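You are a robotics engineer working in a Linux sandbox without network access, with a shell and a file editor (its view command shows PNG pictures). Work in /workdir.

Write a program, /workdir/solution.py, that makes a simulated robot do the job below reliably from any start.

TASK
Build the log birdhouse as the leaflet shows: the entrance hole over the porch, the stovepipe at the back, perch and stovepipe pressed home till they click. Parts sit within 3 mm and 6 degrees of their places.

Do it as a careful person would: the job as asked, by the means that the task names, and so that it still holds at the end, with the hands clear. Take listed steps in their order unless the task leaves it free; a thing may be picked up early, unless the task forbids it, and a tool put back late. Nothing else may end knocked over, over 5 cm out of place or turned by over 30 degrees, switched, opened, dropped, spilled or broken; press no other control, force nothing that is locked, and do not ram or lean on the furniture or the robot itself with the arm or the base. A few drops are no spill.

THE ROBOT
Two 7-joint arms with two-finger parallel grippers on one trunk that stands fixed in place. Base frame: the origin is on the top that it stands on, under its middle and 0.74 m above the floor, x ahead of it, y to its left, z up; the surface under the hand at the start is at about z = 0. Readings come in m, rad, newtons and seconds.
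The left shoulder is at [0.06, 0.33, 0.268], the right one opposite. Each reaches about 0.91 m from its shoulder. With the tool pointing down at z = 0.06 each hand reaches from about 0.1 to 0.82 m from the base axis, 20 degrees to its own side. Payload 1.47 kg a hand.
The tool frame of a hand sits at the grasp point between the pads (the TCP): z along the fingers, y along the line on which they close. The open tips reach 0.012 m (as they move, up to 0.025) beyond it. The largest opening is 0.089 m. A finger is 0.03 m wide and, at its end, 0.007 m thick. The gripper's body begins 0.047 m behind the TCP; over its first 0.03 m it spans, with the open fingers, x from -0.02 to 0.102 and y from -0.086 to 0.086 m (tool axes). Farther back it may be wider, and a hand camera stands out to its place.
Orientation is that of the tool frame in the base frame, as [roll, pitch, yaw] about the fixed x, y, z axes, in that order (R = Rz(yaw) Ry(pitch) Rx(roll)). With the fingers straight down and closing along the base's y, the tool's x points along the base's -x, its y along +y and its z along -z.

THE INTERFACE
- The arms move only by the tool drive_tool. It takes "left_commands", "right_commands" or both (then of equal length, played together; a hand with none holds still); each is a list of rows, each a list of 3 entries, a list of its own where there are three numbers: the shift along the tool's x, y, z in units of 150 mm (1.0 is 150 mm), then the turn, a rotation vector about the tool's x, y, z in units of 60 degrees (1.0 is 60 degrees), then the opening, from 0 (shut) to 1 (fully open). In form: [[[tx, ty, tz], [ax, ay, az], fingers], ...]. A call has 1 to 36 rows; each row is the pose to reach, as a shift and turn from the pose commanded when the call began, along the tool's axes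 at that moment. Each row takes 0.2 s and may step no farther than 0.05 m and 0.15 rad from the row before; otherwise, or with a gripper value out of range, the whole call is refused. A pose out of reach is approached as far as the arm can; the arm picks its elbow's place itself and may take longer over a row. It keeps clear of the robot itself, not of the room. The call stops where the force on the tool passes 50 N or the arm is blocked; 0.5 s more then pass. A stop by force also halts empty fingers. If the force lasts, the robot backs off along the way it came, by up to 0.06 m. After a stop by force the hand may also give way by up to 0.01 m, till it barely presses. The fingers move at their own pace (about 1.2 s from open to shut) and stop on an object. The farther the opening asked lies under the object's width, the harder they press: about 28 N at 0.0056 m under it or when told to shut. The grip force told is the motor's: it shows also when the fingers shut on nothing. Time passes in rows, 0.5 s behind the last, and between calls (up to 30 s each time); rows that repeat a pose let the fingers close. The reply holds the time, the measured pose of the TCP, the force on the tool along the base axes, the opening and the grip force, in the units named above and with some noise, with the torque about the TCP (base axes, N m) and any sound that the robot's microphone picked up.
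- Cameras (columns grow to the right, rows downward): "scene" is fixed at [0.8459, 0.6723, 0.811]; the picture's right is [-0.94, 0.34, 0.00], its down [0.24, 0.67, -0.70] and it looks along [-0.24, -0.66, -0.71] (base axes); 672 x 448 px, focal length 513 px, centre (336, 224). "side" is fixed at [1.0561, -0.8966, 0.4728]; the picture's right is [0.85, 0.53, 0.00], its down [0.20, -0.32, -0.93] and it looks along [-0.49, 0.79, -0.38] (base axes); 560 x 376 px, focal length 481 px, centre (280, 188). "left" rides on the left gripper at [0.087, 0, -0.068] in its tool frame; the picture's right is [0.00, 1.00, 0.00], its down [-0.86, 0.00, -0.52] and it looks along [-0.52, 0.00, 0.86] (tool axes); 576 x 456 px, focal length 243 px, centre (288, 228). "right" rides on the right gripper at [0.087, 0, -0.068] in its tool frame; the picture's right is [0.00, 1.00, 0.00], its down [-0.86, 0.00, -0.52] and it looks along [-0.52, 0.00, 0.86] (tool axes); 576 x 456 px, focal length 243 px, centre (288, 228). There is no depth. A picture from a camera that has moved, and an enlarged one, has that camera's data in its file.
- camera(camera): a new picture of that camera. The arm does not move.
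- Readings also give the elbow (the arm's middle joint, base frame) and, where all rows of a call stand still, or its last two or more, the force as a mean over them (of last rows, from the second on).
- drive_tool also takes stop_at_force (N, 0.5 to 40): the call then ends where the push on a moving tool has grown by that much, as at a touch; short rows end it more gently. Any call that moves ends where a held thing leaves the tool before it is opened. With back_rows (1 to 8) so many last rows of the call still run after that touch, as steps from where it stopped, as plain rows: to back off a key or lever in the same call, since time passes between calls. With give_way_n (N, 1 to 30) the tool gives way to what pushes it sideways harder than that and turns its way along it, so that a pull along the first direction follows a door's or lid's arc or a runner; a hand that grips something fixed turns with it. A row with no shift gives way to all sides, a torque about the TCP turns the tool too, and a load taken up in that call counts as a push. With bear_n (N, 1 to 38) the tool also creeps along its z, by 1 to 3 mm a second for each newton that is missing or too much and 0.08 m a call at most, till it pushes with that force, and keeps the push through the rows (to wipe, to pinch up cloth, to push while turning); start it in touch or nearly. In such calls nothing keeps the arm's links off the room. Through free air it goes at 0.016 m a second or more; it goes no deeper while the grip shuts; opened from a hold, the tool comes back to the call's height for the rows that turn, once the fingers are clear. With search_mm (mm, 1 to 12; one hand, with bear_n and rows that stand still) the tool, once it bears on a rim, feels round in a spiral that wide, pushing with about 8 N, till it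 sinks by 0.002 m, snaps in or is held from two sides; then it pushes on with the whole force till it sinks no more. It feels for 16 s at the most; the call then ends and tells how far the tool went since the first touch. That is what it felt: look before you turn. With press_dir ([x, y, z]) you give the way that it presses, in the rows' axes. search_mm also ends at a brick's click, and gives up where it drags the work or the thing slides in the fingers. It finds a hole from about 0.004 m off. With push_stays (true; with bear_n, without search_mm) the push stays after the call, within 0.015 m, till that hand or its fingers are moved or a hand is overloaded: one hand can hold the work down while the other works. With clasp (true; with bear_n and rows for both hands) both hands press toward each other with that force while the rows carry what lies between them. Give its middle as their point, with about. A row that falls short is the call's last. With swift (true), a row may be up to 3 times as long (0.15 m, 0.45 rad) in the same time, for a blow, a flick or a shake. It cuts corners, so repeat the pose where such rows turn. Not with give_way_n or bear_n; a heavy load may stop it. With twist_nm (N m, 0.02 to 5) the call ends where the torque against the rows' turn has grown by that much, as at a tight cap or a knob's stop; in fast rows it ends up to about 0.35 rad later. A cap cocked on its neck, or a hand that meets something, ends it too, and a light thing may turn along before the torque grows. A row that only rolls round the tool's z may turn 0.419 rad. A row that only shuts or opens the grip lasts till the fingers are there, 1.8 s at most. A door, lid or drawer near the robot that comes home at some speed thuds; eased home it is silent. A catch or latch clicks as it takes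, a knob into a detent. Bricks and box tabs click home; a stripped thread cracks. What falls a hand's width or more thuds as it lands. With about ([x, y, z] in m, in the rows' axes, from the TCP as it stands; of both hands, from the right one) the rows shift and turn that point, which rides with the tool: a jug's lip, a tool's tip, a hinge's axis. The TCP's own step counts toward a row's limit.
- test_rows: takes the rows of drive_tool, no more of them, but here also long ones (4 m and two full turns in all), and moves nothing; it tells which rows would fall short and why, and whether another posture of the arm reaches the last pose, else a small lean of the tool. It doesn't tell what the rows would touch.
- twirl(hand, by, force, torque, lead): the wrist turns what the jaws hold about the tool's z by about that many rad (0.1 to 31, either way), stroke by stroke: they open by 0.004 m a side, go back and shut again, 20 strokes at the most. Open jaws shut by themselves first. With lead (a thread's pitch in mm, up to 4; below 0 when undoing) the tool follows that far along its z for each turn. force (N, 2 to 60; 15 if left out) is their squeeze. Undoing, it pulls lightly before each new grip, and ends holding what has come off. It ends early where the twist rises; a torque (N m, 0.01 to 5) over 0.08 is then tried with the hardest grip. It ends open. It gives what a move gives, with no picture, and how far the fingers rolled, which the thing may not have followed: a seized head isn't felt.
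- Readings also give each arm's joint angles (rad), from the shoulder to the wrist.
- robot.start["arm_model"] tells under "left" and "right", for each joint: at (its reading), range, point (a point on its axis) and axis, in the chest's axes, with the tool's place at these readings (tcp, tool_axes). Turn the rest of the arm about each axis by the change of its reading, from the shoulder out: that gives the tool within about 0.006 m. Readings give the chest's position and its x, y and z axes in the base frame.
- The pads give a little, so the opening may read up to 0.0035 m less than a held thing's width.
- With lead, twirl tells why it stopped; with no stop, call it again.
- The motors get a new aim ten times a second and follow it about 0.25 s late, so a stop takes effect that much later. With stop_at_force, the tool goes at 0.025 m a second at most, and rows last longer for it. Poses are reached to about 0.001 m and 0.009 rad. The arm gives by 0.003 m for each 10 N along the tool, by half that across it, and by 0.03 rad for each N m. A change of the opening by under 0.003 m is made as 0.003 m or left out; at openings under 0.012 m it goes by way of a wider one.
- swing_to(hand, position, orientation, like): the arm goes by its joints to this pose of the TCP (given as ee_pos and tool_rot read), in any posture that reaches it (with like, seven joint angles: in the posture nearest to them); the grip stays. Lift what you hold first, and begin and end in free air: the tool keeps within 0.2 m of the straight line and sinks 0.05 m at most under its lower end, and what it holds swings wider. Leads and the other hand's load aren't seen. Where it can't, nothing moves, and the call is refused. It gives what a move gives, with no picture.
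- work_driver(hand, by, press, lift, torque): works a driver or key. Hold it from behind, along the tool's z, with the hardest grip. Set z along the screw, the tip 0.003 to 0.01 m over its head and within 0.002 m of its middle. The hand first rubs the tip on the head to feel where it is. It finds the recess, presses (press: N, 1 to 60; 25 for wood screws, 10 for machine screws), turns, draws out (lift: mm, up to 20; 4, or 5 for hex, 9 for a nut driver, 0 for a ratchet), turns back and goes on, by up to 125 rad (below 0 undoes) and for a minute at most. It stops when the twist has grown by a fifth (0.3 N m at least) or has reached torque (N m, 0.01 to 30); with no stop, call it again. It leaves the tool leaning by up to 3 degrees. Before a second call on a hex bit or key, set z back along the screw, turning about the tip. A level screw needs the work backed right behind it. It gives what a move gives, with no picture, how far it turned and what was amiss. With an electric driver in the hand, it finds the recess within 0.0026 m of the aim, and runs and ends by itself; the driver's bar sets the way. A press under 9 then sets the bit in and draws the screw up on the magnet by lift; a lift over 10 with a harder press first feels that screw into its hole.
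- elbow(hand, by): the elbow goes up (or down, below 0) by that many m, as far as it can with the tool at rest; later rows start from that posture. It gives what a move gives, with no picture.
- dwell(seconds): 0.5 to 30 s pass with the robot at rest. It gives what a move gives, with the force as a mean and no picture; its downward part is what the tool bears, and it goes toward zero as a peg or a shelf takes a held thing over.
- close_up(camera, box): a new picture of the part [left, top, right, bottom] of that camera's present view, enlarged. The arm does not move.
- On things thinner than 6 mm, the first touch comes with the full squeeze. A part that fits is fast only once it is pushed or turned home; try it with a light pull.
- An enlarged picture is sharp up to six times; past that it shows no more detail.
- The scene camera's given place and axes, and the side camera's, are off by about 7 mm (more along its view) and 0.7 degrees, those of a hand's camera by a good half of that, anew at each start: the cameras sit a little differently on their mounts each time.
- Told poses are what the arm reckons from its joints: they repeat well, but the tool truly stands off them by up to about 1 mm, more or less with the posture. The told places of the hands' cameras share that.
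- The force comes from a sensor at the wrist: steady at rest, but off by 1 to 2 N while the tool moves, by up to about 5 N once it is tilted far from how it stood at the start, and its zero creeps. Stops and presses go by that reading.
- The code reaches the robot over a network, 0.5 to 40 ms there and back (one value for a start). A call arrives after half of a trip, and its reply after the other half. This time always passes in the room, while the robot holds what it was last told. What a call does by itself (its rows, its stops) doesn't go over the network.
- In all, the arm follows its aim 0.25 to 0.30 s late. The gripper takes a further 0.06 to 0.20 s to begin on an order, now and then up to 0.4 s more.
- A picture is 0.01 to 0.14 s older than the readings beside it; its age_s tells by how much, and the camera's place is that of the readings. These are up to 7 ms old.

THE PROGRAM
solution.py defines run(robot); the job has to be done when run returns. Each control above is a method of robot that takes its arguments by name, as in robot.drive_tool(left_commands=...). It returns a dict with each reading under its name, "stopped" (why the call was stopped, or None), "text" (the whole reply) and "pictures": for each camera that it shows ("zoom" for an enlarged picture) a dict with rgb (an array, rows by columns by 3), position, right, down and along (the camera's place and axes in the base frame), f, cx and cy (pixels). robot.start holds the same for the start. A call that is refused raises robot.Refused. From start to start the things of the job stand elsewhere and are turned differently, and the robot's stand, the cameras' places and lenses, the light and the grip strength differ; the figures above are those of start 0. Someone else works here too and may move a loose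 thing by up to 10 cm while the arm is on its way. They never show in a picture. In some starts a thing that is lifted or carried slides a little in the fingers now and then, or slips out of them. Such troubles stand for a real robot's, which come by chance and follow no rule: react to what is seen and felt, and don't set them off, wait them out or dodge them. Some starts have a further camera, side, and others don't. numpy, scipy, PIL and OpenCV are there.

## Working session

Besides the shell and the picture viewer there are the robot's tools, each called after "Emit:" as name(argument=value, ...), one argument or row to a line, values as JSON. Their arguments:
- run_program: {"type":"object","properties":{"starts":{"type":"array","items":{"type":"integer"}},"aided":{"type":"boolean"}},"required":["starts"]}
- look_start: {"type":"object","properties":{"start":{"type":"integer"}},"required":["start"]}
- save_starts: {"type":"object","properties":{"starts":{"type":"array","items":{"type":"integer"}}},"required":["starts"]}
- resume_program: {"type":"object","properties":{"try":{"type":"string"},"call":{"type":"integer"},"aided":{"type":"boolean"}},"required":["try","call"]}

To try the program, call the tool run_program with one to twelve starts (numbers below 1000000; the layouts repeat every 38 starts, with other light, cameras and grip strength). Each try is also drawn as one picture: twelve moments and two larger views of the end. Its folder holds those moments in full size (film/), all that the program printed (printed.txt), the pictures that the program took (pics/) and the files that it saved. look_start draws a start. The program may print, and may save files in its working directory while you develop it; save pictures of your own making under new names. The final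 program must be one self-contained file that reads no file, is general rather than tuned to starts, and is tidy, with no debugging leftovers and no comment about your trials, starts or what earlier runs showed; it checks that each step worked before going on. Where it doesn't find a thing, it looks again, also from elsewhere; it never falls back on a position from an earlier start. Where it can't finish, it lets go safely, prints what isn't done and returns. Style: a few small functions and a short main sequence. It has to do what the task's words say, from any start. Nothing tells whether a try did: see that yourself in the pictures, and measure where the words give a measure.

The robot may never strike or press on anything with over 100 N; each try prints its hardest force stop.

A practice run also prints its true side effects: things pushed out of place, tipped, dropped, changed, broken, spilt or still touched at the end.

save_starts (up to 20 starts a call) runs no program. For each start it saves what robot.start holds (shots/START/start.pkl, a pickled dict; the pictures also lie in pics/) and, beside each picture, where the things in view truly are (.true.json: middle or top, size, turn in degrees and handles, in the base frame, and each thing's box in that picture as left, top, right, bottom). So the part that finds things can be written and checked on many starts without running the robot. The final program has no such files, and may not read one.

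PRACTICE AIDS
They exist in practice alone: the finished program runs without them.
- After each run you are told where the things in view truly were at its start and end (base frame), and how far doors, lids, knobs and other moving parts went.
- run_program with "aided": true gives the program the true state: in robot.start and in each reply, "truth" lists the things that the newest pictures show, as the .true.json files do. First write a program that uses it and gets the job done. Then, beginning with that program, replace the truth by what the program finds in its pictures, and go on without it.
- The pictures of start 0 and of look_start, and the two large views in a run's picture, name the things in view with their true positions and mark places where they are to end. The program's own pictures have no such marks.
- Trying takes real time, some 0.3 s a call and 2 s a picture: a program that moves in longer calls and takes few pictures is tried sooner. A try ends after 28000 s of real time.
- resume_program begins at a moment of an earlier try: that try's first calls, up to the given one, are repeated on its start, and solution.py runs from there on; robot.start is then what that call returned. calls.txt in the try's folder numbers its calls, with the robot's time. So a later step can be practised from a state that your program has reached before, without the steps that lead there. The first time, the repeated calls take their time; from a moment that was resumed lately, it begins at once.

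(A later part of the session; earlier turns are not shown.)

```bash
cd /workdir && cat src/b_zsearch.py src/b_zzfind.py src/c_arm.py
```

```text
# ---------------------------------------------------------------- searching pictures for parts

def hues(rgb):
    """Redness, yellowness and brightness."""
    red, green, blue = np.moveaxis(np.log(rgb + 12), -1, 0)
    return np.stack([red - green, green - blue, green], -1)


def level(xs, ys, z):
    return np.stack(np.broadcast_arrays(xs[:, None], ys[None], float(z)), -1)


def board_colour(views):
    """The commonest hues in the middle of the table."""
    middle = level(np.arange(380, 700, 5), np.arange(-400, 400, 5), 10)
    return np.median(np.concatenate([hues(pixels(v.rgb, v.project(middle)))[v.shows(middle)] for v in views]), 0)


@functools.lru_cache(24)
def tints(view):
    """How well each pixel fits each material, judged against the colour of the board."""
    red, yellow, light = np.moveaxis(hues(view.rgb) - view.arm.board_colour.astype(np.float32), -1, 0)
    bark, green = ramp(red, 0.06, 0.18), ramp(-red, 0.14, 0.24)
    return {'bark': bark, 'green': green, 'dark': ramp(-light, 0.5, 1.0),
            'plank': ramp(yellow - red, 0.03, 0.14) * (1 - green),
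            'pale': ramp(light + yellow, -0.1, 0.5) * (1 - bark) * (1 - green),
            'spot': ramp(cv2.morphologyEx(light, cv2.MORPH_BLACKHAT, np.ones((11, 11))), 0.2, 0.6),
            'steel': ramp(-yellow - 0.25 * light, 0.1, 0.22) * ramp(red, 0.08, 0.02) * (1 - green)}


# Patches on and beside each part, mirrored in y: material, height over the table, weight, range of x, range of y.
PATCHES = {
    'base': [('bark', z, 0.15, (x - 3, x + 3), (45, 51)) for x in (-PIN, PIN) for z in (25, 45)]
            + [('dark', 20, 0.6, (97, 103), (0, 3)), ('bark', 20, -1, (70, 120), (8, 70)),
               ('bark', 20, -1, (-35, 35), (0, 70)), ('green', 20, -1, (-70, 120), (0, 70))],
    'leaflet': [('green', 0, -0.5, (-12, -2), (0, 208)), ('green', 0, 0.5, (2, 12), (0, 208)),
                ('green', 0, -0.3, (-40, -2), (185, 208)), ('green', 0, 0.3, (-40, 0), (214, 240))],
    'roof': [('bark', 94, 0.6, (-80, 80), (0, 6)), ('green', 50, 0.4, (-74, 74), (28, 50)),
             ('bark', 94, -0.5, (-100, 100), (18, 30)), ('bark', 94, -0.15, (90, 100), (0, 6)),
             ('bark', 94, -0.15, (-100, -90), (0, 6))],
    'gable': [('plank', 40, 0.4, (-54, 54), (0, 4)), ('plank', 70, 0.4, (-18, 18), (0, 4)),
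              ('bark', 18, 0.4, (-68, 68), (6, 11)), ('plank', 70, -0.3, (30, 70), (0, 4)),
              ('plank', 70, -0.3, (-70, -30), (0, 4)), ('bark', 18, -0.25, (75, 83), (0, 8)),
              ('bark', 18, -0.25, (-83, -75), (0, 8))],
    'log': [('spot', 20, 0.25, (x - 2, x + 2), (0, 2)) for x in (-PIN, PIN)] + [('bark', 17, 1, (-68, 68), (0, 8)), ('bark', 17, -0.5, (-68, 68), (14, 19)),
            ('bark', 17, -0.3, (75, 83), (0, 8)), ('bark', 17, -0.3, (-83, -75), (0, 8))],
    'sill': [('spot', 14, 0.25, (x - 2, x + 2), (0, 2)) for x in (-PIN, PIN)] + [('pale', 14, 1.4, (-68, 68), (0, 8)), ('pale', 10, -0.8, (-68, 68), (13, 17)),
             ('pale', 12, -0.3, (73, 80), (0, 8)), ('pale', 12, -0.3, (-80, -73), (0, 8))],
    'perch': [('bark', 18, 0.8, (-4, 68), (0, 5)), ('bark', 19, 0.2, (63, 70), (6, 10)),
              ('bark', 18, -0.6, (-10, 55), (10, 14)), ('bark', 18, -0.15, (74, 80), (0, 8)),
              ('bark', 18, -0.15, (-20, -13), (0, 6))],
    'stovepipe': [('steel', 17, 1.2, (1, 31), (0, 6)), ('steel', 17, -0.6, (-10, 42), (14, 22)),
                  ('steel', 17, -0.4, (-14, -5), (0, 10)), ('steel', 17, -0.4, (40, 49), (0, 10))],
}
RESTING = {'base': 20, 'leaflet': 0, 'roof': 9, 'gable': 19.5, 'log': 18, 'sill': 9, 'perch': 17, 'stovepipe': 17}
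YAWS = {'base': range(0, 360, 4), 'leaflet': range(-40, 41, 2), 'roof': range(0, 180, 5), 'gable': range(0, 180, 5),
        'log': range(0, 180, 5), 'sill': range(0, 180, 5), 'perch': range(0, 360, 10), 'stovepipe': range(0, 360, 15)}
TABLE = ((280, 750), (-570, 545))


def spots(kind, views, area):
    """The poses on the table, likeliest first, at which the views show the part's colours."""
    reach = max(abs(v) for patch in PATCHES[kind] for v in patch[3] + patch[4]) + 40
    xs, ys = (np.arange(low - reach, high + reach, 2.0) for low, high in area)
    maps = {}
    for z in {patch[1] for patch in PATCHES[kind]}:
        cells = level(xs, ys, z)
        looks = [(v, v.project(cells), v.shows(cells, 0) * norm(cells - v.camera[:3, 3], axis=-1) ** -4) for v in views]
        for tint in {patch[0] for patch in PATCHES[kind] if patch[1] == z}:
            total = sum(pixels(tints(v)[tint], places) * weight for v, places, weight in looks)
            maps[tint, z] = np.float32(total / (sum(weight for _, _, weight in looks) + 1e-12))
    best, best_yaw = np.full((len(xs), len(ys)), -9.0), np.zeros((len(xs), len(ys)))
    half = int(reach / 2)
    for yaw in YAWS[kind]:
        stencils = {key: np.zeros((2 * half + 1, 2 * half + 1), np.float32) for key in maps}
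        for tint, z, weight, along, across in PATCHES[kind]:
            patch = level(np.arange(*along) + 0.5, np.arange(*across) + 0.5, 0).reshape(-1, 3)
            cells = np.rint(carry(turn('z', yaw), np.r_[patch, patch * (1, -1, 1)]) / 2).astype(int) + half
            np.add.at(stencils[tint, z], (cells[:, 0], cells[:, 1]), weight / len(cells))
        score = sum(cv2.filter2D(maps[key], -1, stencils[key], borderType=cv2.BORDER_CONSTANT) for key in maps)
        best_yaw[score > best] = yaw
        best = np.maximum(best, score)
    peaks = (best == cv2.dilate(best, np.ones((11, 11)))) & (best > 0.15)
    rows, columns = np.nonzero(peaks[half:-half, half:-half])
    found = sorted(zip(rows + half, columns + half), key=lambda cell: -best[cell])
    return [(best[i, j], shift(xs[i], ys[j], RESTING[kind]) @ turn('z', best_yaw[i, j])) for i, j in found]


# How far each part may be from its first guess, along and about its own axes, and the ways that it may lie.
SPREAD = {'base': (6, 6, 0.1, 0.1, 0.1, 3), 'leaflet': (4, 4, 0.1, 0.1, 0.1, 3), 'roof': (6, 6, 5, 3, 3, 5),
          'gable': (5, 5, 4, 2, 2, 5), 'log': (5, 5, 5, 15, 3, 5), 'sill': (5, 5, 4, 10, 3, 5),
          'perch': (5, 5, 4, 0.01, 3, 8), 'stovepipe': (5, 5, 4, 0.01, 5, 15)}
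LIES = {'log': [turn('x', roll) for roll in (0, 45, 90, 135)], 'roof': [np.eye(4), turn('z', 180)],
        'gable': [shift(y=y) for y in (-5, 0, 5)], 'perch': [turn('y', -2.7)],
        'stovepipe': [shift(16) @ turn('z', yaw) @ turn('y', -7.4) @ shift(-16) for yaw in (0, 180)]}


def fit(kind, guess, views):
    """The part's pose near the guess that agrees best with the views."""
    poses = [align(SHAPES[kind], guess @ lie, views, SPREAD[kind]) for lie in LIES.get(kind, [np.eye(4)])]
    return max(poses, key=lambda pose: evidence(SHAPES[kind], pose, views))


def footprint(part):
    return cv2.convexHull(np.float32(carry(part.pose, np.concatenate([corners for corners, _ in part.shape]))[:, :2]))


def overlaps(part, others):
    own = footprint(part)
    return any(cv2.intersectConvexConvex(own, its)[0] > 0.35 * min(cv2.contourArea(own), cv2.contourArea(its))
               for its in map(footprint, others))


def best_views(views, point, count=4):
    """The nearest views that show the point."""
    showing = [view for view in views if view.shows(point[None], 30)[0]]
    return sorted(showing, key=lambda view: norm(view.camera[:3, 3] - point))[:count]


def search(kinds, views, known, area=TABLE):
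    """Parts of the listed kinds, other than the known ones, as far as the views show them."""
    for view in views:
        view.cover(known)
    trials, found, kinds = [], [], list(kinds)
    for kind in dict.fromkeys(kinds):
        fresh = (spot for spot in spots(kind, views, area) if not overlaps(Part(kind, spot[1]), known))
        for likeness, guess in itertools.islice(fresh, kinds.count(kind) + 14):
            near = best_views(views, guess[:3, 3])
            pose = fit(kind, guess, near)
            trials.append((likeness, support(SHAPES[kind], pose, near), Part(kind, pose)))
    for _, agreement, part in sorted(trials, key=lambda trial: -trial[0] - trial[1]):
        if part.kind in kinds and agreement > 0.55 and not overlaps(part, known + found):
            found.append(part)
            kinds.remove(part.kind)
    return found


# ---------------------------------------------------------------- the arms

class Arm:
    def __init__(self, robot, name):
        self.robot, self.name, self.side = robot, name, 1 if name == 'left' else -1
        model, chest = robot.start['arm_model'][name], np.multiply(robot.start['chest position'], 1000)
        self.rest, self.axes = np.array(model['at']), np.array(model['axis'])
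        self.axes /= norm(self.axes, axis=1)[:, None]
        self.pivots = np.multiply(model['point'], 1000) + chest
        self.rest_tool = frame(np.multiply(model['tcp'], 1000) + chest, np.transpose(model['tool_axes']))
        self.limits = np.transpose(model['range'])
        self.lens, self.offset, self.board_colour, self.leaflet = LENS, np.zeros(3), None, None
        self.parking = shift(380, self.side * 350, 270) @ turn('z', self.side * 90) @ DOWN
        self.clicked, self.skew = False, np.zeros(3)
        self.read(robot.start)
        self.aim, self.opening = self.tool, self.gap

    def shift_by(self, offset):
        """Corrects where the arm reckons that it is."""
        self.offset, self.aim, self.tool = self.offset + offset, shift(*offset) @ self.aim, shift(*offset) @ self.tool

    def read(self, reply):
        def reading(key):
            return np.array(reply[f'{self.name}_{key}'])
        rotation = Rotation.from_euler('xyz', reading('tool_rot')).as_matrix()
        self.tool = frame(reading('ee_pos') * 1000 + self.offset + self.skew, rotation)
        self.joints, self.gap, self.force = reading('joint angles'), reading('finger_gap') * 1000, reading('force')
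        self.reply, self.clicked = reply, self.clicked or 'snap' in str(reply.get('heard'))

    def chain(self, joints):
        """For rows of joint angles: the tool's pose, and the place and direction of each joint's axis."""
        pose, pivots, axes = np.tile(np.eye(4), (len(joints), 1, 1)), [], []
        for angles, pivot, axis in zip((joints - self.rest).T, self.pivots, self.axes):
            pivots.append(carry(pose, pivot[None])[:, 0])
            axes.append(pose[:, :3, :3] @ axis)
            step = np.tile(np.eye(4), (len(joints), 1, 1))
            step[:, :3, :3] = Rotation.from_rotvec(angles[:, None] * axis).as_matrix()
            step[:, :3, 3] = pivot - step[:, :3, :3] @ pivot
            pose = pose @ step
        return pose @ self.rest_tool, np.stack(pivots, 1), np.stack(axes, 1)

    def postures(self, poses):
        """Elbow-up joint angles for each pose, and how strained they are (infinitely, where it is out of reach)."""
        out = poses[:, :2, 3] - self.pivots[0, :2]
        joints = np.tile([0, 0.2, 0, 1.7, 0, 1.25, 0], (len(poses), 1))
        joints[:, 0] = np.arctan2(out[:, 1], out[:, 0]) * np.sign(self.axes[0, 2])
        left_over = poses[:, :3, :3].transpose(0, 2, 1) @ self.chain(joints)[0][:, :3, :3]
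        joints[:, 6] = -np.arctan2(left_over[:, 1, 0] - left_over[:, 0, 1], left_over[:, 0, 0] + left_over[:, 1, 1])
        joints[:, 6] *= np.sign(self.axes[6] @ self.rest_tool[:3, 2])
        for _ in range(14):
            tool, pivots, axes = self.chain(joints)
            error = np.c_[(poses[:, :3, 3] - tool[:, :3, 3]) / 300,
                          Rotation.from_matrix(poses[:, :3, :3] @ tool[:, :3, :3].transpose(0, 2, 1)).as_rotvec()]
            rates = np.concatenate([np.cross(axes, tool[:, None, :3, 3] - pivots) / 300, axes], 2)
            rates[:, 2] = 0
            step = np.linalg.solve(rates @ rates.transpose(0, 2, 1) + 0.002 * np.eye(7), rates @ error[..., None])
            joints += step[..., 0].clip(-0.5, 0.5)
        joints[:, 6] = (joints[:, 6] + np.pi) % (2 * np.pi) - np.pi
        fine = (norm(error, axis=1) < 0.01) & ((joints > self.limits[0] + 0.15) & (joints < self.limits[1] - 0.15)).all(1)
        room, wrist = self.room(joints), pivots[:, 4, 2]
        fine &= (joints[:, 3] > 0.45) & (joints[:, 5] > 0.3) & (np.abs(joints[:, 4]) < 2.2) & (room > 1.04)
        fine &= (self.side * poses[:, 1, 3] > -170) & (wrist > 150)
        strain = (ramp(joints[:, 1], 0.7, 1.2) + ramp(joints[:, 5], 0.7, 0.3) + 0.1 * np.abs(joints[:, 6])
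                  + ramp(wrist, 200, 150) + ramp(room, 1.3, 1.1) + 8 * ramp(room, 1.1, 1.04))
        return joints, np.where(fine, strain, np.inf)

    def room(self, joints):
        """How far the leaflet's top edge is from the upper arm, in units of the arm's own half thickness."""
        if self.leaflet is None:
            return np.full(len(joints), 2.0)
        edge = carry(self.leaflet.pose, np.linspace(*self.leaflet.shape[0][0][2:4], 40)) - self.pivots[1]
        axes = self.chain(joints)[2]
        upward = axes[:, 2] * np.sign(axes[:, 2, 2:])
        beside, along, below = (axis @ edge.T for axis in (axes[:, 1], upward, np.cross(axes[:, 1], upward)))
        return np.cbrt(np.abs(beside / np.interp(along, (40, 200), (132, 60))) ** 3
                       + (np.hypot(below, along.clip(None, 0)) / 68) ** 3).min(1)

    def drive(self, poses, opening=None, **options):
        """Plays the poses as rows. Returns whether the robot stopped before their end."""
        self.opening = self.opening if opening is None else opening
        fingers = float(np.clip((self.opening - 0.5) / 88.5, 0, 1))
        for first in range(0, len(poses), 20):
            steps = [untwist(inv(self.aim) @ pose) for pose in poses[first:first + 20]]
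            rows = [[(step[:3] / 150).tolist(), (step[3:] / 60).tolist(), fingers] for step in steps]
            self.read(self.robot.drive_tool(**{self.name + '_commands': rows}, **options))
            self.aim = poses[first:first + 20][-1]
            if self.reply['stopped'] or 'out of reach' in self.reply['text']:
                self.aim = self.tool
                return True
        return False

    def rows(self, start, goal, step=45):
        """Poses on the straight line to the goal."""
        six = untwist(inv(start) @ goal)
        count = int(max(norm(six[:3]) / step, norm(six[3:]) / 7.5)) + 1
        return [start @ twist(six * k / count) for k in range(1, count + 1)]

    def move(self, poses, opening=None, rest=0):
        """Goes through free air, then rests for some rows."""
        if self.drive(poses + poses[-1:] * rest, opening):
            raise Trouble(f'the {self.name} arm was stopped ({self.reply["stopped"] or "out of reach"})')

    def slide(self, goal, opening=None, rest=0):
        self.move(self.rows(self.aim, goal), opening, rest)

    def feel(self, goal, force=5, step=15):
        """Goes toward the goal till it touches something. Returns how far short of the goal that was."""
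        stopped = self.drive(self.rows(self.aim, goal, step), stop_at_force=force)
        if 'left the tool' in str(self.reply['stopped']):
            raise Trouble('the part slipped out of the fingers')
        return stopped * norm(goal[:3, 3] - self.tool[:3, 3])

    def press(self, force, **options):
        """Bears down on what the hand touches. Returns whether that clicked."""
        self.drive([self.aim] * 8, bear_n=force, press_dir=(-self.aim[2, :3]).tolist(), **options)
        self.aim = self.tool
        return self.clicked

    def grip(self, opening):
        self.drive([self.aim], opening)

    def turns(self, goal):
        """Orientations from here to the goal's, the way round that the joints allow."""
        joints = self.postures(goal[None])[0]
        if max(apart(self.chain(joints)[0][0], goal)) > 3:
            raise Trouble(f'the {self.name} arm cannot reach that far')
        fine = Rotation.from_matrix(self.chain(np.linspace(self.joints, joints[0], 30))[0][:, :3, :3])
        count = max((fine[1:] * fine[:-1].inv()).magnitude().max() * 29 / 0.12,
                    norm(goal[:2, 3] - self.aim[:2, 3]) / 35)
        return self.chain(np.linspace(self.joints, joints[0], int(count) + 2))[0]

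    def swing(self, goal):
        """Goes to the goal by the joints, into the elbow-up posture."""
        like = self.postures(goal[None])[0][0]
        self.read(self.robot.swing_to(hand=self.name, position=((goal[:3, 3] - self.offset - self.skew) / 1000).tolist(),
                                      orientation=Rotation.from_matrix(goal[:3, :3]).as_euler('xyz').tolist(),
                                      like=like.tolist()))
        self.aim = goal

    def picture(self):
        view = View(self.robot.camera(camera=self.name)['pictures'][self.name], self)
        self.skew = self.skew + view.tool[:3, 3] - self.tool[:3, 3]
        self.aim = self.tool = view.tool
        return view

    def close_up(self, view, points):
        """An enlarged picture of the part of the view that holds the points."""
        places = view.project(points)
        half = view.size * np.clip(((np.ptp(places, axis=0) + 30) / view.size).max(), 0.25, 1) / 2
        middle = np.clip((places.min(0) + places.max(0)) / 2, half, view.size - half)
        corners = np.r_[middle - half, middle + half].astype(int).tolist()
        return View(self.robot.close_up(camera=self.name, box=corners)['pictures']['zoom'], self)


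def viewpoint(target, distance, azimuth, elevation):
    """The tool's pose that puts its camera at this distance and bearing from the target."""
    sight = turn('y', -22) @ shift(z=-distance)
    return shift(*target) @ turn('z', azimuth) @ turn('y', 90 - elevation) @ DOWN @ turn('y', 22) @ sight @ turn('y', 22) @ shift(*-LENS[:3, 3])
```

```bash
cd /workdir && cat src/d_plan.py src/e_bench.py
```

```text
# ---------------------------------------------------------------- planning grasps

CORNER, CELLS = np.array([60, -760]), (860, 1520)


def heights(solids):
    """A map, in cells of 1 mm, of how high sets of points reach."""
    grid = np.zeros(CELLS, np.float32)
    for points in solids:
        np.maximum.at(grid, cells_of(points), points[:, 2].astype(np.float32))
    return grid


def cells_of(points):
    return tuple(np.clip(points[..., k] - (CORNER[k] - 0.5), 0, CELLS[k] - 1).astype(np.int32) for k in (0, 1))


def widen(grid, radius):
    return cv2.dilate(grid, cv2.getStructuringElement(cv2.MORPH_ELLIPSE * (radius < 10), (2 * radius + 1,) * 2))


def relief(parts):
    return heights(carry(part.pose, part_skin(part.kind, 1.5)) for part in parts)


def ground(base):
    grid = np.zeros(CELLS, np.float32)
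    for corners in (carry(base.pose, corners) for corners, _ in JIG):
        rim = cv2.convexHull(np.rint(corners[:, :2] - CORNER)[:, ::-1].astype(np.int32))
        cv2.fillConvexPoly(grid, rim, corners[:, 2].mean())
    return grid


class Clutter:
    """What stands in a hand's way."""

    def __init__(self, floor, parts):
        self.floor, self.things = floor, relief(parts)
        self.margins = [(widen(np.maximum(floor + over, self.things + beside * (self.things > 0)), beside), cost)
                        for beside, over, cost in ((1, 0.3, np.inf), (3, 0.3, 2), (6, 1.8, 0.6))]

    def cost(self, arm, tools, width, opening):
        """How awkward each of these poses is for the arm and its hand."""
        cost = arm.postures(tools)[1] if len(tools) else np.zeros(0)
        reached = np.isfinite(cost)
        points = carry(tools[reached].astype(np.float32), hand_skin(width, opening))
        cells = cells_of(points)
        for grid, penalty in self.margins:
            cost[reached] += np.where((grid[cells] > points[..., 2]).any(1), penalty, 0)
        free = np.isfinite(cost)
        if free.any():
            cost[free] += 0.2 * arm.postures(shift(z=110) @ tools[free])[1]
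        return cost


# For each part: the width gripped, the height of the line gripped, and the choices of place along that line,
# of the fingers' reach below it, of the hand's pitch along it and of its lean across it.
GRIPS = {
    'log': (22, 0, (0, 10, -10, 20, -20, 32, -32, 55, -55), (8, 5.5, 3), (0, 15, -15, 30, -30), (0, 8, -8, 15, -15, 21, -21)),
    'sill': (22, 0, (0, 10, -10, 20, -20, 35, -35, 55, -55), (-0.7, -2), (0, 12, -12, 25, -25, 40, -40), (0, 5, -5, 10, -10)),
    'gable': (10, 48, (0, 12, -12, 25, -25), (12, 4), (0, 15, -15, 30, -30), (0,)),
    'roof': (16, 80, (0, 15, -15, 30, -30), (5,), (0, 15, -15, 30, -30), (0,)),
    'perch': (14, 0, (30, 38, 22, 46, 14, 54, 6), (6.5, 4), (45, 35, 55, 25, 0, 15, -15, -30), (0, 10, -10)),
    'stovepipe': (16, 0, (9, 12, 6, 15, 3, 0, -4, -8), (7, 4.5), (45, 35, 55, 25, 0, 15, -15, -30), (0, 10, -10)),
}


def holds(kind, grasp):
    """The length over which the pads would grip the part; zero if the hand would be in its way."""
    width = GRIPS[kind][0]
    points = carry(inv(grasp).astype(np.float32), part_skin(kind, 1 if kind == 'stovepipe' else 2.5))
    points = points[points[:, 2] < fingertip(width) + 0.5]
    if any(((planes[:, :3] @ points.T + planes[:, 3:]).max(0) < 0).any() for planes in hand_planes(width + 2)):
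        return 0
    between = points[(np.abs(points[:, 0]) < 15) & (points[:, 2] > fingertip(width) - 39)]
    touching = [between[side * between[:, 1] > width / 2 - 0.8, 0] for side in (-1, 1)]
    return min(np.ptp(line) if len(line) else 0 for line in touching)


@functools.cache
def hand_planes(gap):
    return [np.float32(ConvexHull(corners).equations - (0, 0, 0, 4 * (k > 7)))
            for k, (corners, _) in enumerate(hand(gap))]


@functools.cache
def grasps(kind):
    """The tool's poses in the part's frame that hold it, and their costs, cheapest first."""
    width, height, places, reaches, pitches, leans = GRIPS[kind]
    found = []
    for place, reach, pitch, lean, flip in itertools.product(places, reaches, pitches, leans, (0, 180)):
        grasp = (shift(place, 0, height) @ turn('x', lean) @ shift(z=4 - reach) @ turn('y', pitch)
                 @ shift(-11 * np.sign(pitch)) @ turn('z', flip) @ DOWN @ shift(z=4 - fingertip(width)))
        length = holds(kind, grasp)
        if length > 5:
            found.append((abs(place - places[0]) / 25 + abs(pitch - pitches[0]) / 25 + abs(lean) / (1.5 if kind == 'sill' else 12)
                          + 0.5 * reaches.index(reach) + 3 * ramp(length, 16, 5), grasp))
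    found.sort(key=lambda choice: choice[0])
    return np.array([cost for cost, _ in found]), np.array([grasp for _, grasp in found])


def roll(pose):
    return (np.degrees(np.arctan2(pose[2, 1], pose[2, 2])) + 90) % 180 - 90


def unrolled(pose):
    return pose @ turn('x', -np.degrees(np.arctan2(pose[2, 1], pose[2, 2])))


class Move:
    """Which arm takes a part with which grasp and opening, and to which pose."""

    def __init__(self, cost, arm, part, grasp, opening, goal):
        self.cost, self.arm, self.part, self.grasp, self.opening, self.goal = cost, arm, part, grasp, opening, goal
        self.final = False


def pickups(arm, part, clutter, batch=60):
    """Batches of the grasps that are free where the part lies: their least own cost, costs, grasps and opening."""
    costs, choices = grasps(part.kind)
    if part.kind == 'log':
        choices = turn('x', -roll(part.pose)) @ choices
    width = GRIPS[part.kind][0]
    for first in range(0, len(costs), batch):
        own, some = costs[first:first + batch], choices[first:first + batch]
        for play, penalty in ((10, 0), (5, 1)):
            cost = own + penalty + clutter.cost(arm, part.pose @ some, width, width + play)
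            free = np.isfinite(cost)
            yield own[0], cost[free], some[free], width + play


def can_grip(arms, part, clutter):
    return any(len(costs) for arm in arms for _, costs, _, _ in pickups(arm, part, clutter))


def cheapest(arms, part, goals, clutter, limit=30):
    """The best way, if any, to bring the part to one of the goals, which come as pairs of cost and pose."""
    best, width = None, GRIPS[part.kind][0]
    poses = np.array([pose for _, pose in goals])
    for arm in arms:
        for least, costs, some, opening in pickups(arm, part, clutter):
            if least + 1 > limit:
                break
            some, costs = some[costs < limit], costs[costs < limit]
            there = clutter.cost(arm, (poses[None] @ some[:, None]).reshape(-1, 4, 4), width, width + 6)
            total = there.reshape(len(some), len(goals)) + costs[:, None] + [cost for cost, _ in goals]
            if total.size and total.min() < limit:
                which, goal = np.unravel_index(total.argmin(), total.shape)
                limit, best = total.min(), Move(total.min(), arm, part, some[which], opening, poses[goal])
    return best


def seats(kind, pose):
    """The poses in which a hand may leave a part that belongs at this one, with their costs."""
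    if kind in ('perch', 'stovepipe'):
        ways = [pose @ turn('x', angle) for angle in range(0, 360, 20)]
    else:
        ways = [pose] if kind == 'roof' else [pose, pose @ turn('z', 180)]
    return [(cost, shift(z=drop) @ way) for way in ways for cost, drop in ((0, 0), (2, 4))]


UPRIGHT = turn('y', -90)
ACROSS = turn('z', 90)
COURSES = 0.5 + 10.9 * np.arange(8)
STEPS = ([('perch', shift(PORCH) @ UPRIGHT), ('sill', shift(y=PIN)), ('sill', shift(y=-PIN))]
         + [('log', shift(side, 0, COURSES[course]) @ ACROSS if course % 2 else shift(0, side, COURSES[course]))
            for course in range(1, 7) for side in (PIN, -PIN)]
         + [('entrance gable', shift(PIN, 0, COURSES[7]) @ ACROSS), ('plain gable', shift(-PIN, 0, COURSES[7]) @ ACROSS),
            ('roof', shift(z=COURSES[7])), ('stovepipe', shift(PEG, 0, RIDGE) @ UPRIGHT)])


# ---------------------------------------------------------------- the workbench

KIT = ['roof', 'gable', 'gable'] + ['log'] * 12 + ['sill', 'sill', 'perch', 'stovepipe']
LOOKOUTS = [(440, 400), (640, 400), (640, 190), (440, 190), (440, -190), (640, -190), (640, -400), (440, -400)]
# The height of each part's origin over what it lies on, and its pitch there.
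LYING = {'roof': (0.7, 0), 'gable': (10.8, 0), 'log': (10.8, 0), 'sill': (0, 0), 'perch': (7.9, -2.7),
         'stovepipe': (8.05, -7.4)}


class Bench:
    """What the robot knows of the table, and its ways of moving and looking there."""

    def __init__(self, robot):
        self.arms = [Arm(robot, name) for name in ('left', 'right')]
        self.base, self.fixed, self.parts, self.lost = None, [], [], []
        self.floor, self.working, self.handling = np.zeros(CELLS, np.float32), None, None

    def others(self, part=None):
        return self.fixed + [other for other in self.parts if other is not part]

    def loose(self):
        return [part for part in self.parts if not part.placed]

    def clutter(self, *leaving):
        return Clutter(self.floor, [part for part in self.others() if part not in leaving])

    def bed(self, kind):
        """The part from which this kind's seat is reckoned."""
        return next(part for part in self.parts if part.kind == 'roof') if kind == 'stovepipe' else self.base

    def missing(self):
        return list((Counter(KIT) - Counter(part.kind for part in self.parts)).elements())

    def lose(self, part):
        self.parts.remove(part)
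        self.lost.append(part.pose[:2, 3])

    # Moving.

    def skyline(self, load):
        """The height to keep over. It allows for loose parts that have been shifted, and for any not yet found."""
        standing = widen(np.maximum(self.floor, relief(self.others(load))), 28)
        loose = widen(relief([part for part in self.loose() if part is not load]), 110)
        return np.maximum(np.maximum(standing, loose), 110 if self.missing() else 32) + 10

    def travel(self, arm, goal, move=None, opening=None):
        """Takes the hand, and the part that it moves, over everything to the goal or to right above it."""
        if self.working not in (None, arm):
            self.park()
        self.working, poses = arm, arm.turns(goal)
        poses[:, :3, 3], poses[0], poses[-1] = np.linspace(arm.aim[:3, 3], goal[:3, 3], len(poses)), arm.aim, goal
        points = hand_skin(10, 88 if arm.gap > 40 else 40)
        if move:
            points = np.r_[points, carry(inv(move.grasp), part_skin(move.part.kind, 5))]
        points = carry(poses, points)
        needed = poses[:, 2, 3] + (self.skyline(move and move.part)[cells_of(points)] - points[..., 2]).max(1).clip(0)
        rows = np.arange(len(poses))
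        poses[:, 2, 3] = (needed - 25 * (np.abs(rows - rows[:, None]) - 1).clip(0)).max(1)
        arm.move(arm.rows(arm.aim, poses[0]) + list(poses[1:]), opening, rest=2)
        if abs(arm.joints[2]) > 0.25:
            arm.swing(arm.aim)
            arm.move([arm.aim], rest=1)

    def park(self):
        if self.working:
            self.travel(self.working, self.working.parking)
        self.working = None

    # Looking.

    def look(self, target, distance, bearings, elevation=68, arms=None):
        """A picture of the target from the handiest of these bearings; None if the hands can get to none."""
        poses = np.array([viewpoint(target, distance, bearing, elevation) for bearing in bearings])
        choices = []
        for arm in arms or self.arms:
            joints, strain = arm.postures(poses)
            effort = strain + 0.2 * np.abs(joints - arm.joints).max(1) + (arm is not self.working) / 2
            choices += [(cost - arm.side * target[1] / 150, arm, pose) for cost, pose in zip(effort, poses) if cost < 6]
        if not choices:
            return None
        _, arm, pose = min(choices, key=lambda choice: choice[0])
        self.travel(arm, pose)
        return arm.picture()

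    def scan(self, targets, bearing):
        views = [self.look((x, y, 0), 310, [np.sign(y) * bearing], 85)
                 or self.look((x, y, 0), 310, range(0, 360, 45), 75) for x, y in targets]
        return [view for view in views if view]

    def find_missing(self, views=()):
        """Looks where parts were last seen, then over the whole table from several sides, till all are found."""
        rounds = [([(x + k, y) for x, y in self.lost for k in (-50, 50)], 90)] + [(LOOKOUTS, b) for b in (-90, 0, 150)]
        views, self.lost = list(views), []
        for targets, bearing in rounds:
            views += self.scan(targets, bearing)
            self.doubt(views)
            for kinds in views and (('roof', 'gable', 'log'), ('sill', 'perch', 'stovepipe')):
                found = search([kind for kind in self.missing() if kind in kinds], views, self.others())
                self.parts += found
                for part in found:
                    self.refine(part, best_views(views, part.pose[:3, 3]))
            if not self.missing():
                break
        self.lost = []

    def doubt(self, views):
        """Gives up as lost the loose parts that are plainly not where they were."""
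        for view in views:
            view.cover(self.others())
        for part in self.loose():
            near = [view for view in best_views(views, part.pose[:3, 3], 3)
                    if view.camera[2, 3] > 0.7 * norm(view.camera[:3, 3] - part.pose[:3, 3])]
            if near and len(marks(part.shape, part.pose, near)) >= 40:
                pose = align(part.shape, part.pose, near, np.multiply(SPREAD[part.kind], 0.25))
                if support(part.shape, pose, near) < 0.4:
                    self.lose(part)

    def lying(self, part, x, y, yaw):
        """The pose in which the part would lie flat at this place."""
        height, pitch = LYING[part.kind]
        return shift(x, y, self.floor[cells_of(np.array([x, y]))] + height) @ turn('z', yaw) @ turn('y', pitch)

    def refine(self, part, views):
        """Measures a loose part afresh, as lying flat if the views allow that. Returns whether it is there."""
        for view in views:
            view.cover(self.others(part))
        shape, rolls = part.shape, part.kind == 'log'
        free = align(shape, part.pose, views, np.multiply(SPREAD[part.kind], 0.3), (10, 6, 4, 3, 2))
        flat = self.lying(part, *free[:2, 3], np.degrees(np.arctan2(free[1, 0], free[0, 0])))
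        lies = [flat] + [flat @ turn('x', angle) for angle in (roll(free), 35, 60, 90, 120, 145) if rolls]
        lies = [align(shape, lie, views, (3, 3, 0.3, 0.1 if lie is flat else 10, 0.1, 3)) for lie in lies]
        scores = [evidence(shape, pose, views) for pose in lies]
        scores[0] += 0.15 * abs(scores[0])
        flat = lies[np.argmax(scores)]
        even = np.ptp(self.floor[cells_of(carry(flat, part_skin(part.kind, 9) * (1, 0.1 if rolls else 1, 1)))]) < 1
        part.pose = max((support(shape, flat, views) + (0.25 if even else 0.03), 1, flat),
                        (support(shape, free, views), 0, free))[2]
        return support(shape, part.pose, views) > 0.5

    def side_views(self, part):
        """Slanting pictures of both faces of a gable or of the roof."""
        yaw = np.degrees(np.arctan2(part.pose[1, 0], part.pose[0, 0]))
        views = [self.look(part.pose[:3, 3] + (0, 0, 50), 230, [yaw + side + k for k in (0, 20, -20)], 52)
                 for side in (90, -90)]
        views = [view for view in views if view]
        if not (views and self.refine(part, views)):
            self.lose(part)
            raise Trouble(f'the {part.kind} is not where it was')
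        return views


def rim_support(gable, views):
    """How clearly the views show an entrance hole in the gable."""
    return max(support([ENTRANCE[int(carry(inv(gable.pose), view.camera[None, :3, 3])[0, 1] > 0)]], gable.pose, [view])
               for view in views)


def find_base(bench):
    """The base's pose, roughly."""
    for y, bearing in ((0, 90), (0, -90), (80, 0), (-80, 180)):
        view = bench.look((490, y, 40), 240, [bearing], 72, bench.arms[:1])
        if view:
            view.arm.board_colour = board_colour([view])
            for base in search(['base'], [view], [], ((380, 580), (-160, 160))):
                if support(base.shape, base.pose, [view]) > 0.75:
                    return base.pose
    raise Trouble('the base was not found')


def calibrate(bench, arm, base):
    """Finds how the hand's camera sits from pictures of the base's pins. Returns the base's pose and the pictures."""
    shape, views, zooms = SHAPES['base'], [], []
    for bearing in (90, 0, -90, 180):
        view = bench.look(carry(base, np.array([[20, 0, 35]]))[0], 215, [arm.side * bearing], arms=[arm])
        if view:
            views.append(view)
            zooms.append(arm.close_up(view, carry(base, box((-55, 108), (-55, 55), (0, 85)))))

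    def scene(values):
        return [(view, view.tool @ LENS @ twist(values[:6]), shape, base @ twist(values[6:])) for view in zooms]

    base = align(shape, base, views, SPREAD['base'], (10, 8, 6))
    values = settle(scene, (4, 4, 5, 0.6, 0.6, 0.6, 5, 5, 0.1, 0.1, 0.1, 2), (24, 16, 10, 6, 4, 3, 2, 2))
    arm.lens, base = LENS @ twist(values[:6]), base @ twist(values[6:])
    if len(zooms) < 3 or support(shape, base, zooms) < 0.6:
        raise Trouble(f'the {arm.name} camera could not be calibrated')
    return base, views


def get_to_know(bench):
    """Finds the base, calibrates both cameras on it, and finds the leaflet and the parts."""
    for arm in bench.arms[::-1]:
        arm.swing(arm.parking)
    base, views = find_base(bench), []
    for arm, lookouts in zip(bench.arms, (LOOKOUTS[3::-1], LOOKOUTS[4:])):
        base, own = calibrate(bench, arm, base)
        bench.base = bench.base or Part('base', base)
        arm.shift_by(bench.base.pose[:3, 3] - base[:3, 3])
        own += bench.scan(lookouts, 90)
        arm.board_colour = board_colour(own)
        views += own
    for view in views:
        view.cover([])
    leaflet = Part('leaflet', fit('leaflet', spots('leaflet', views, ((220, 380), (-150, 150)))[0][1], views))
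    bench.floor, bench.fixed = ground(bench.base), [bench.base, leaflet]
    for arm in bench.arms:
        arm.leaflet = leaflet
    bench.find_missing(views)
```

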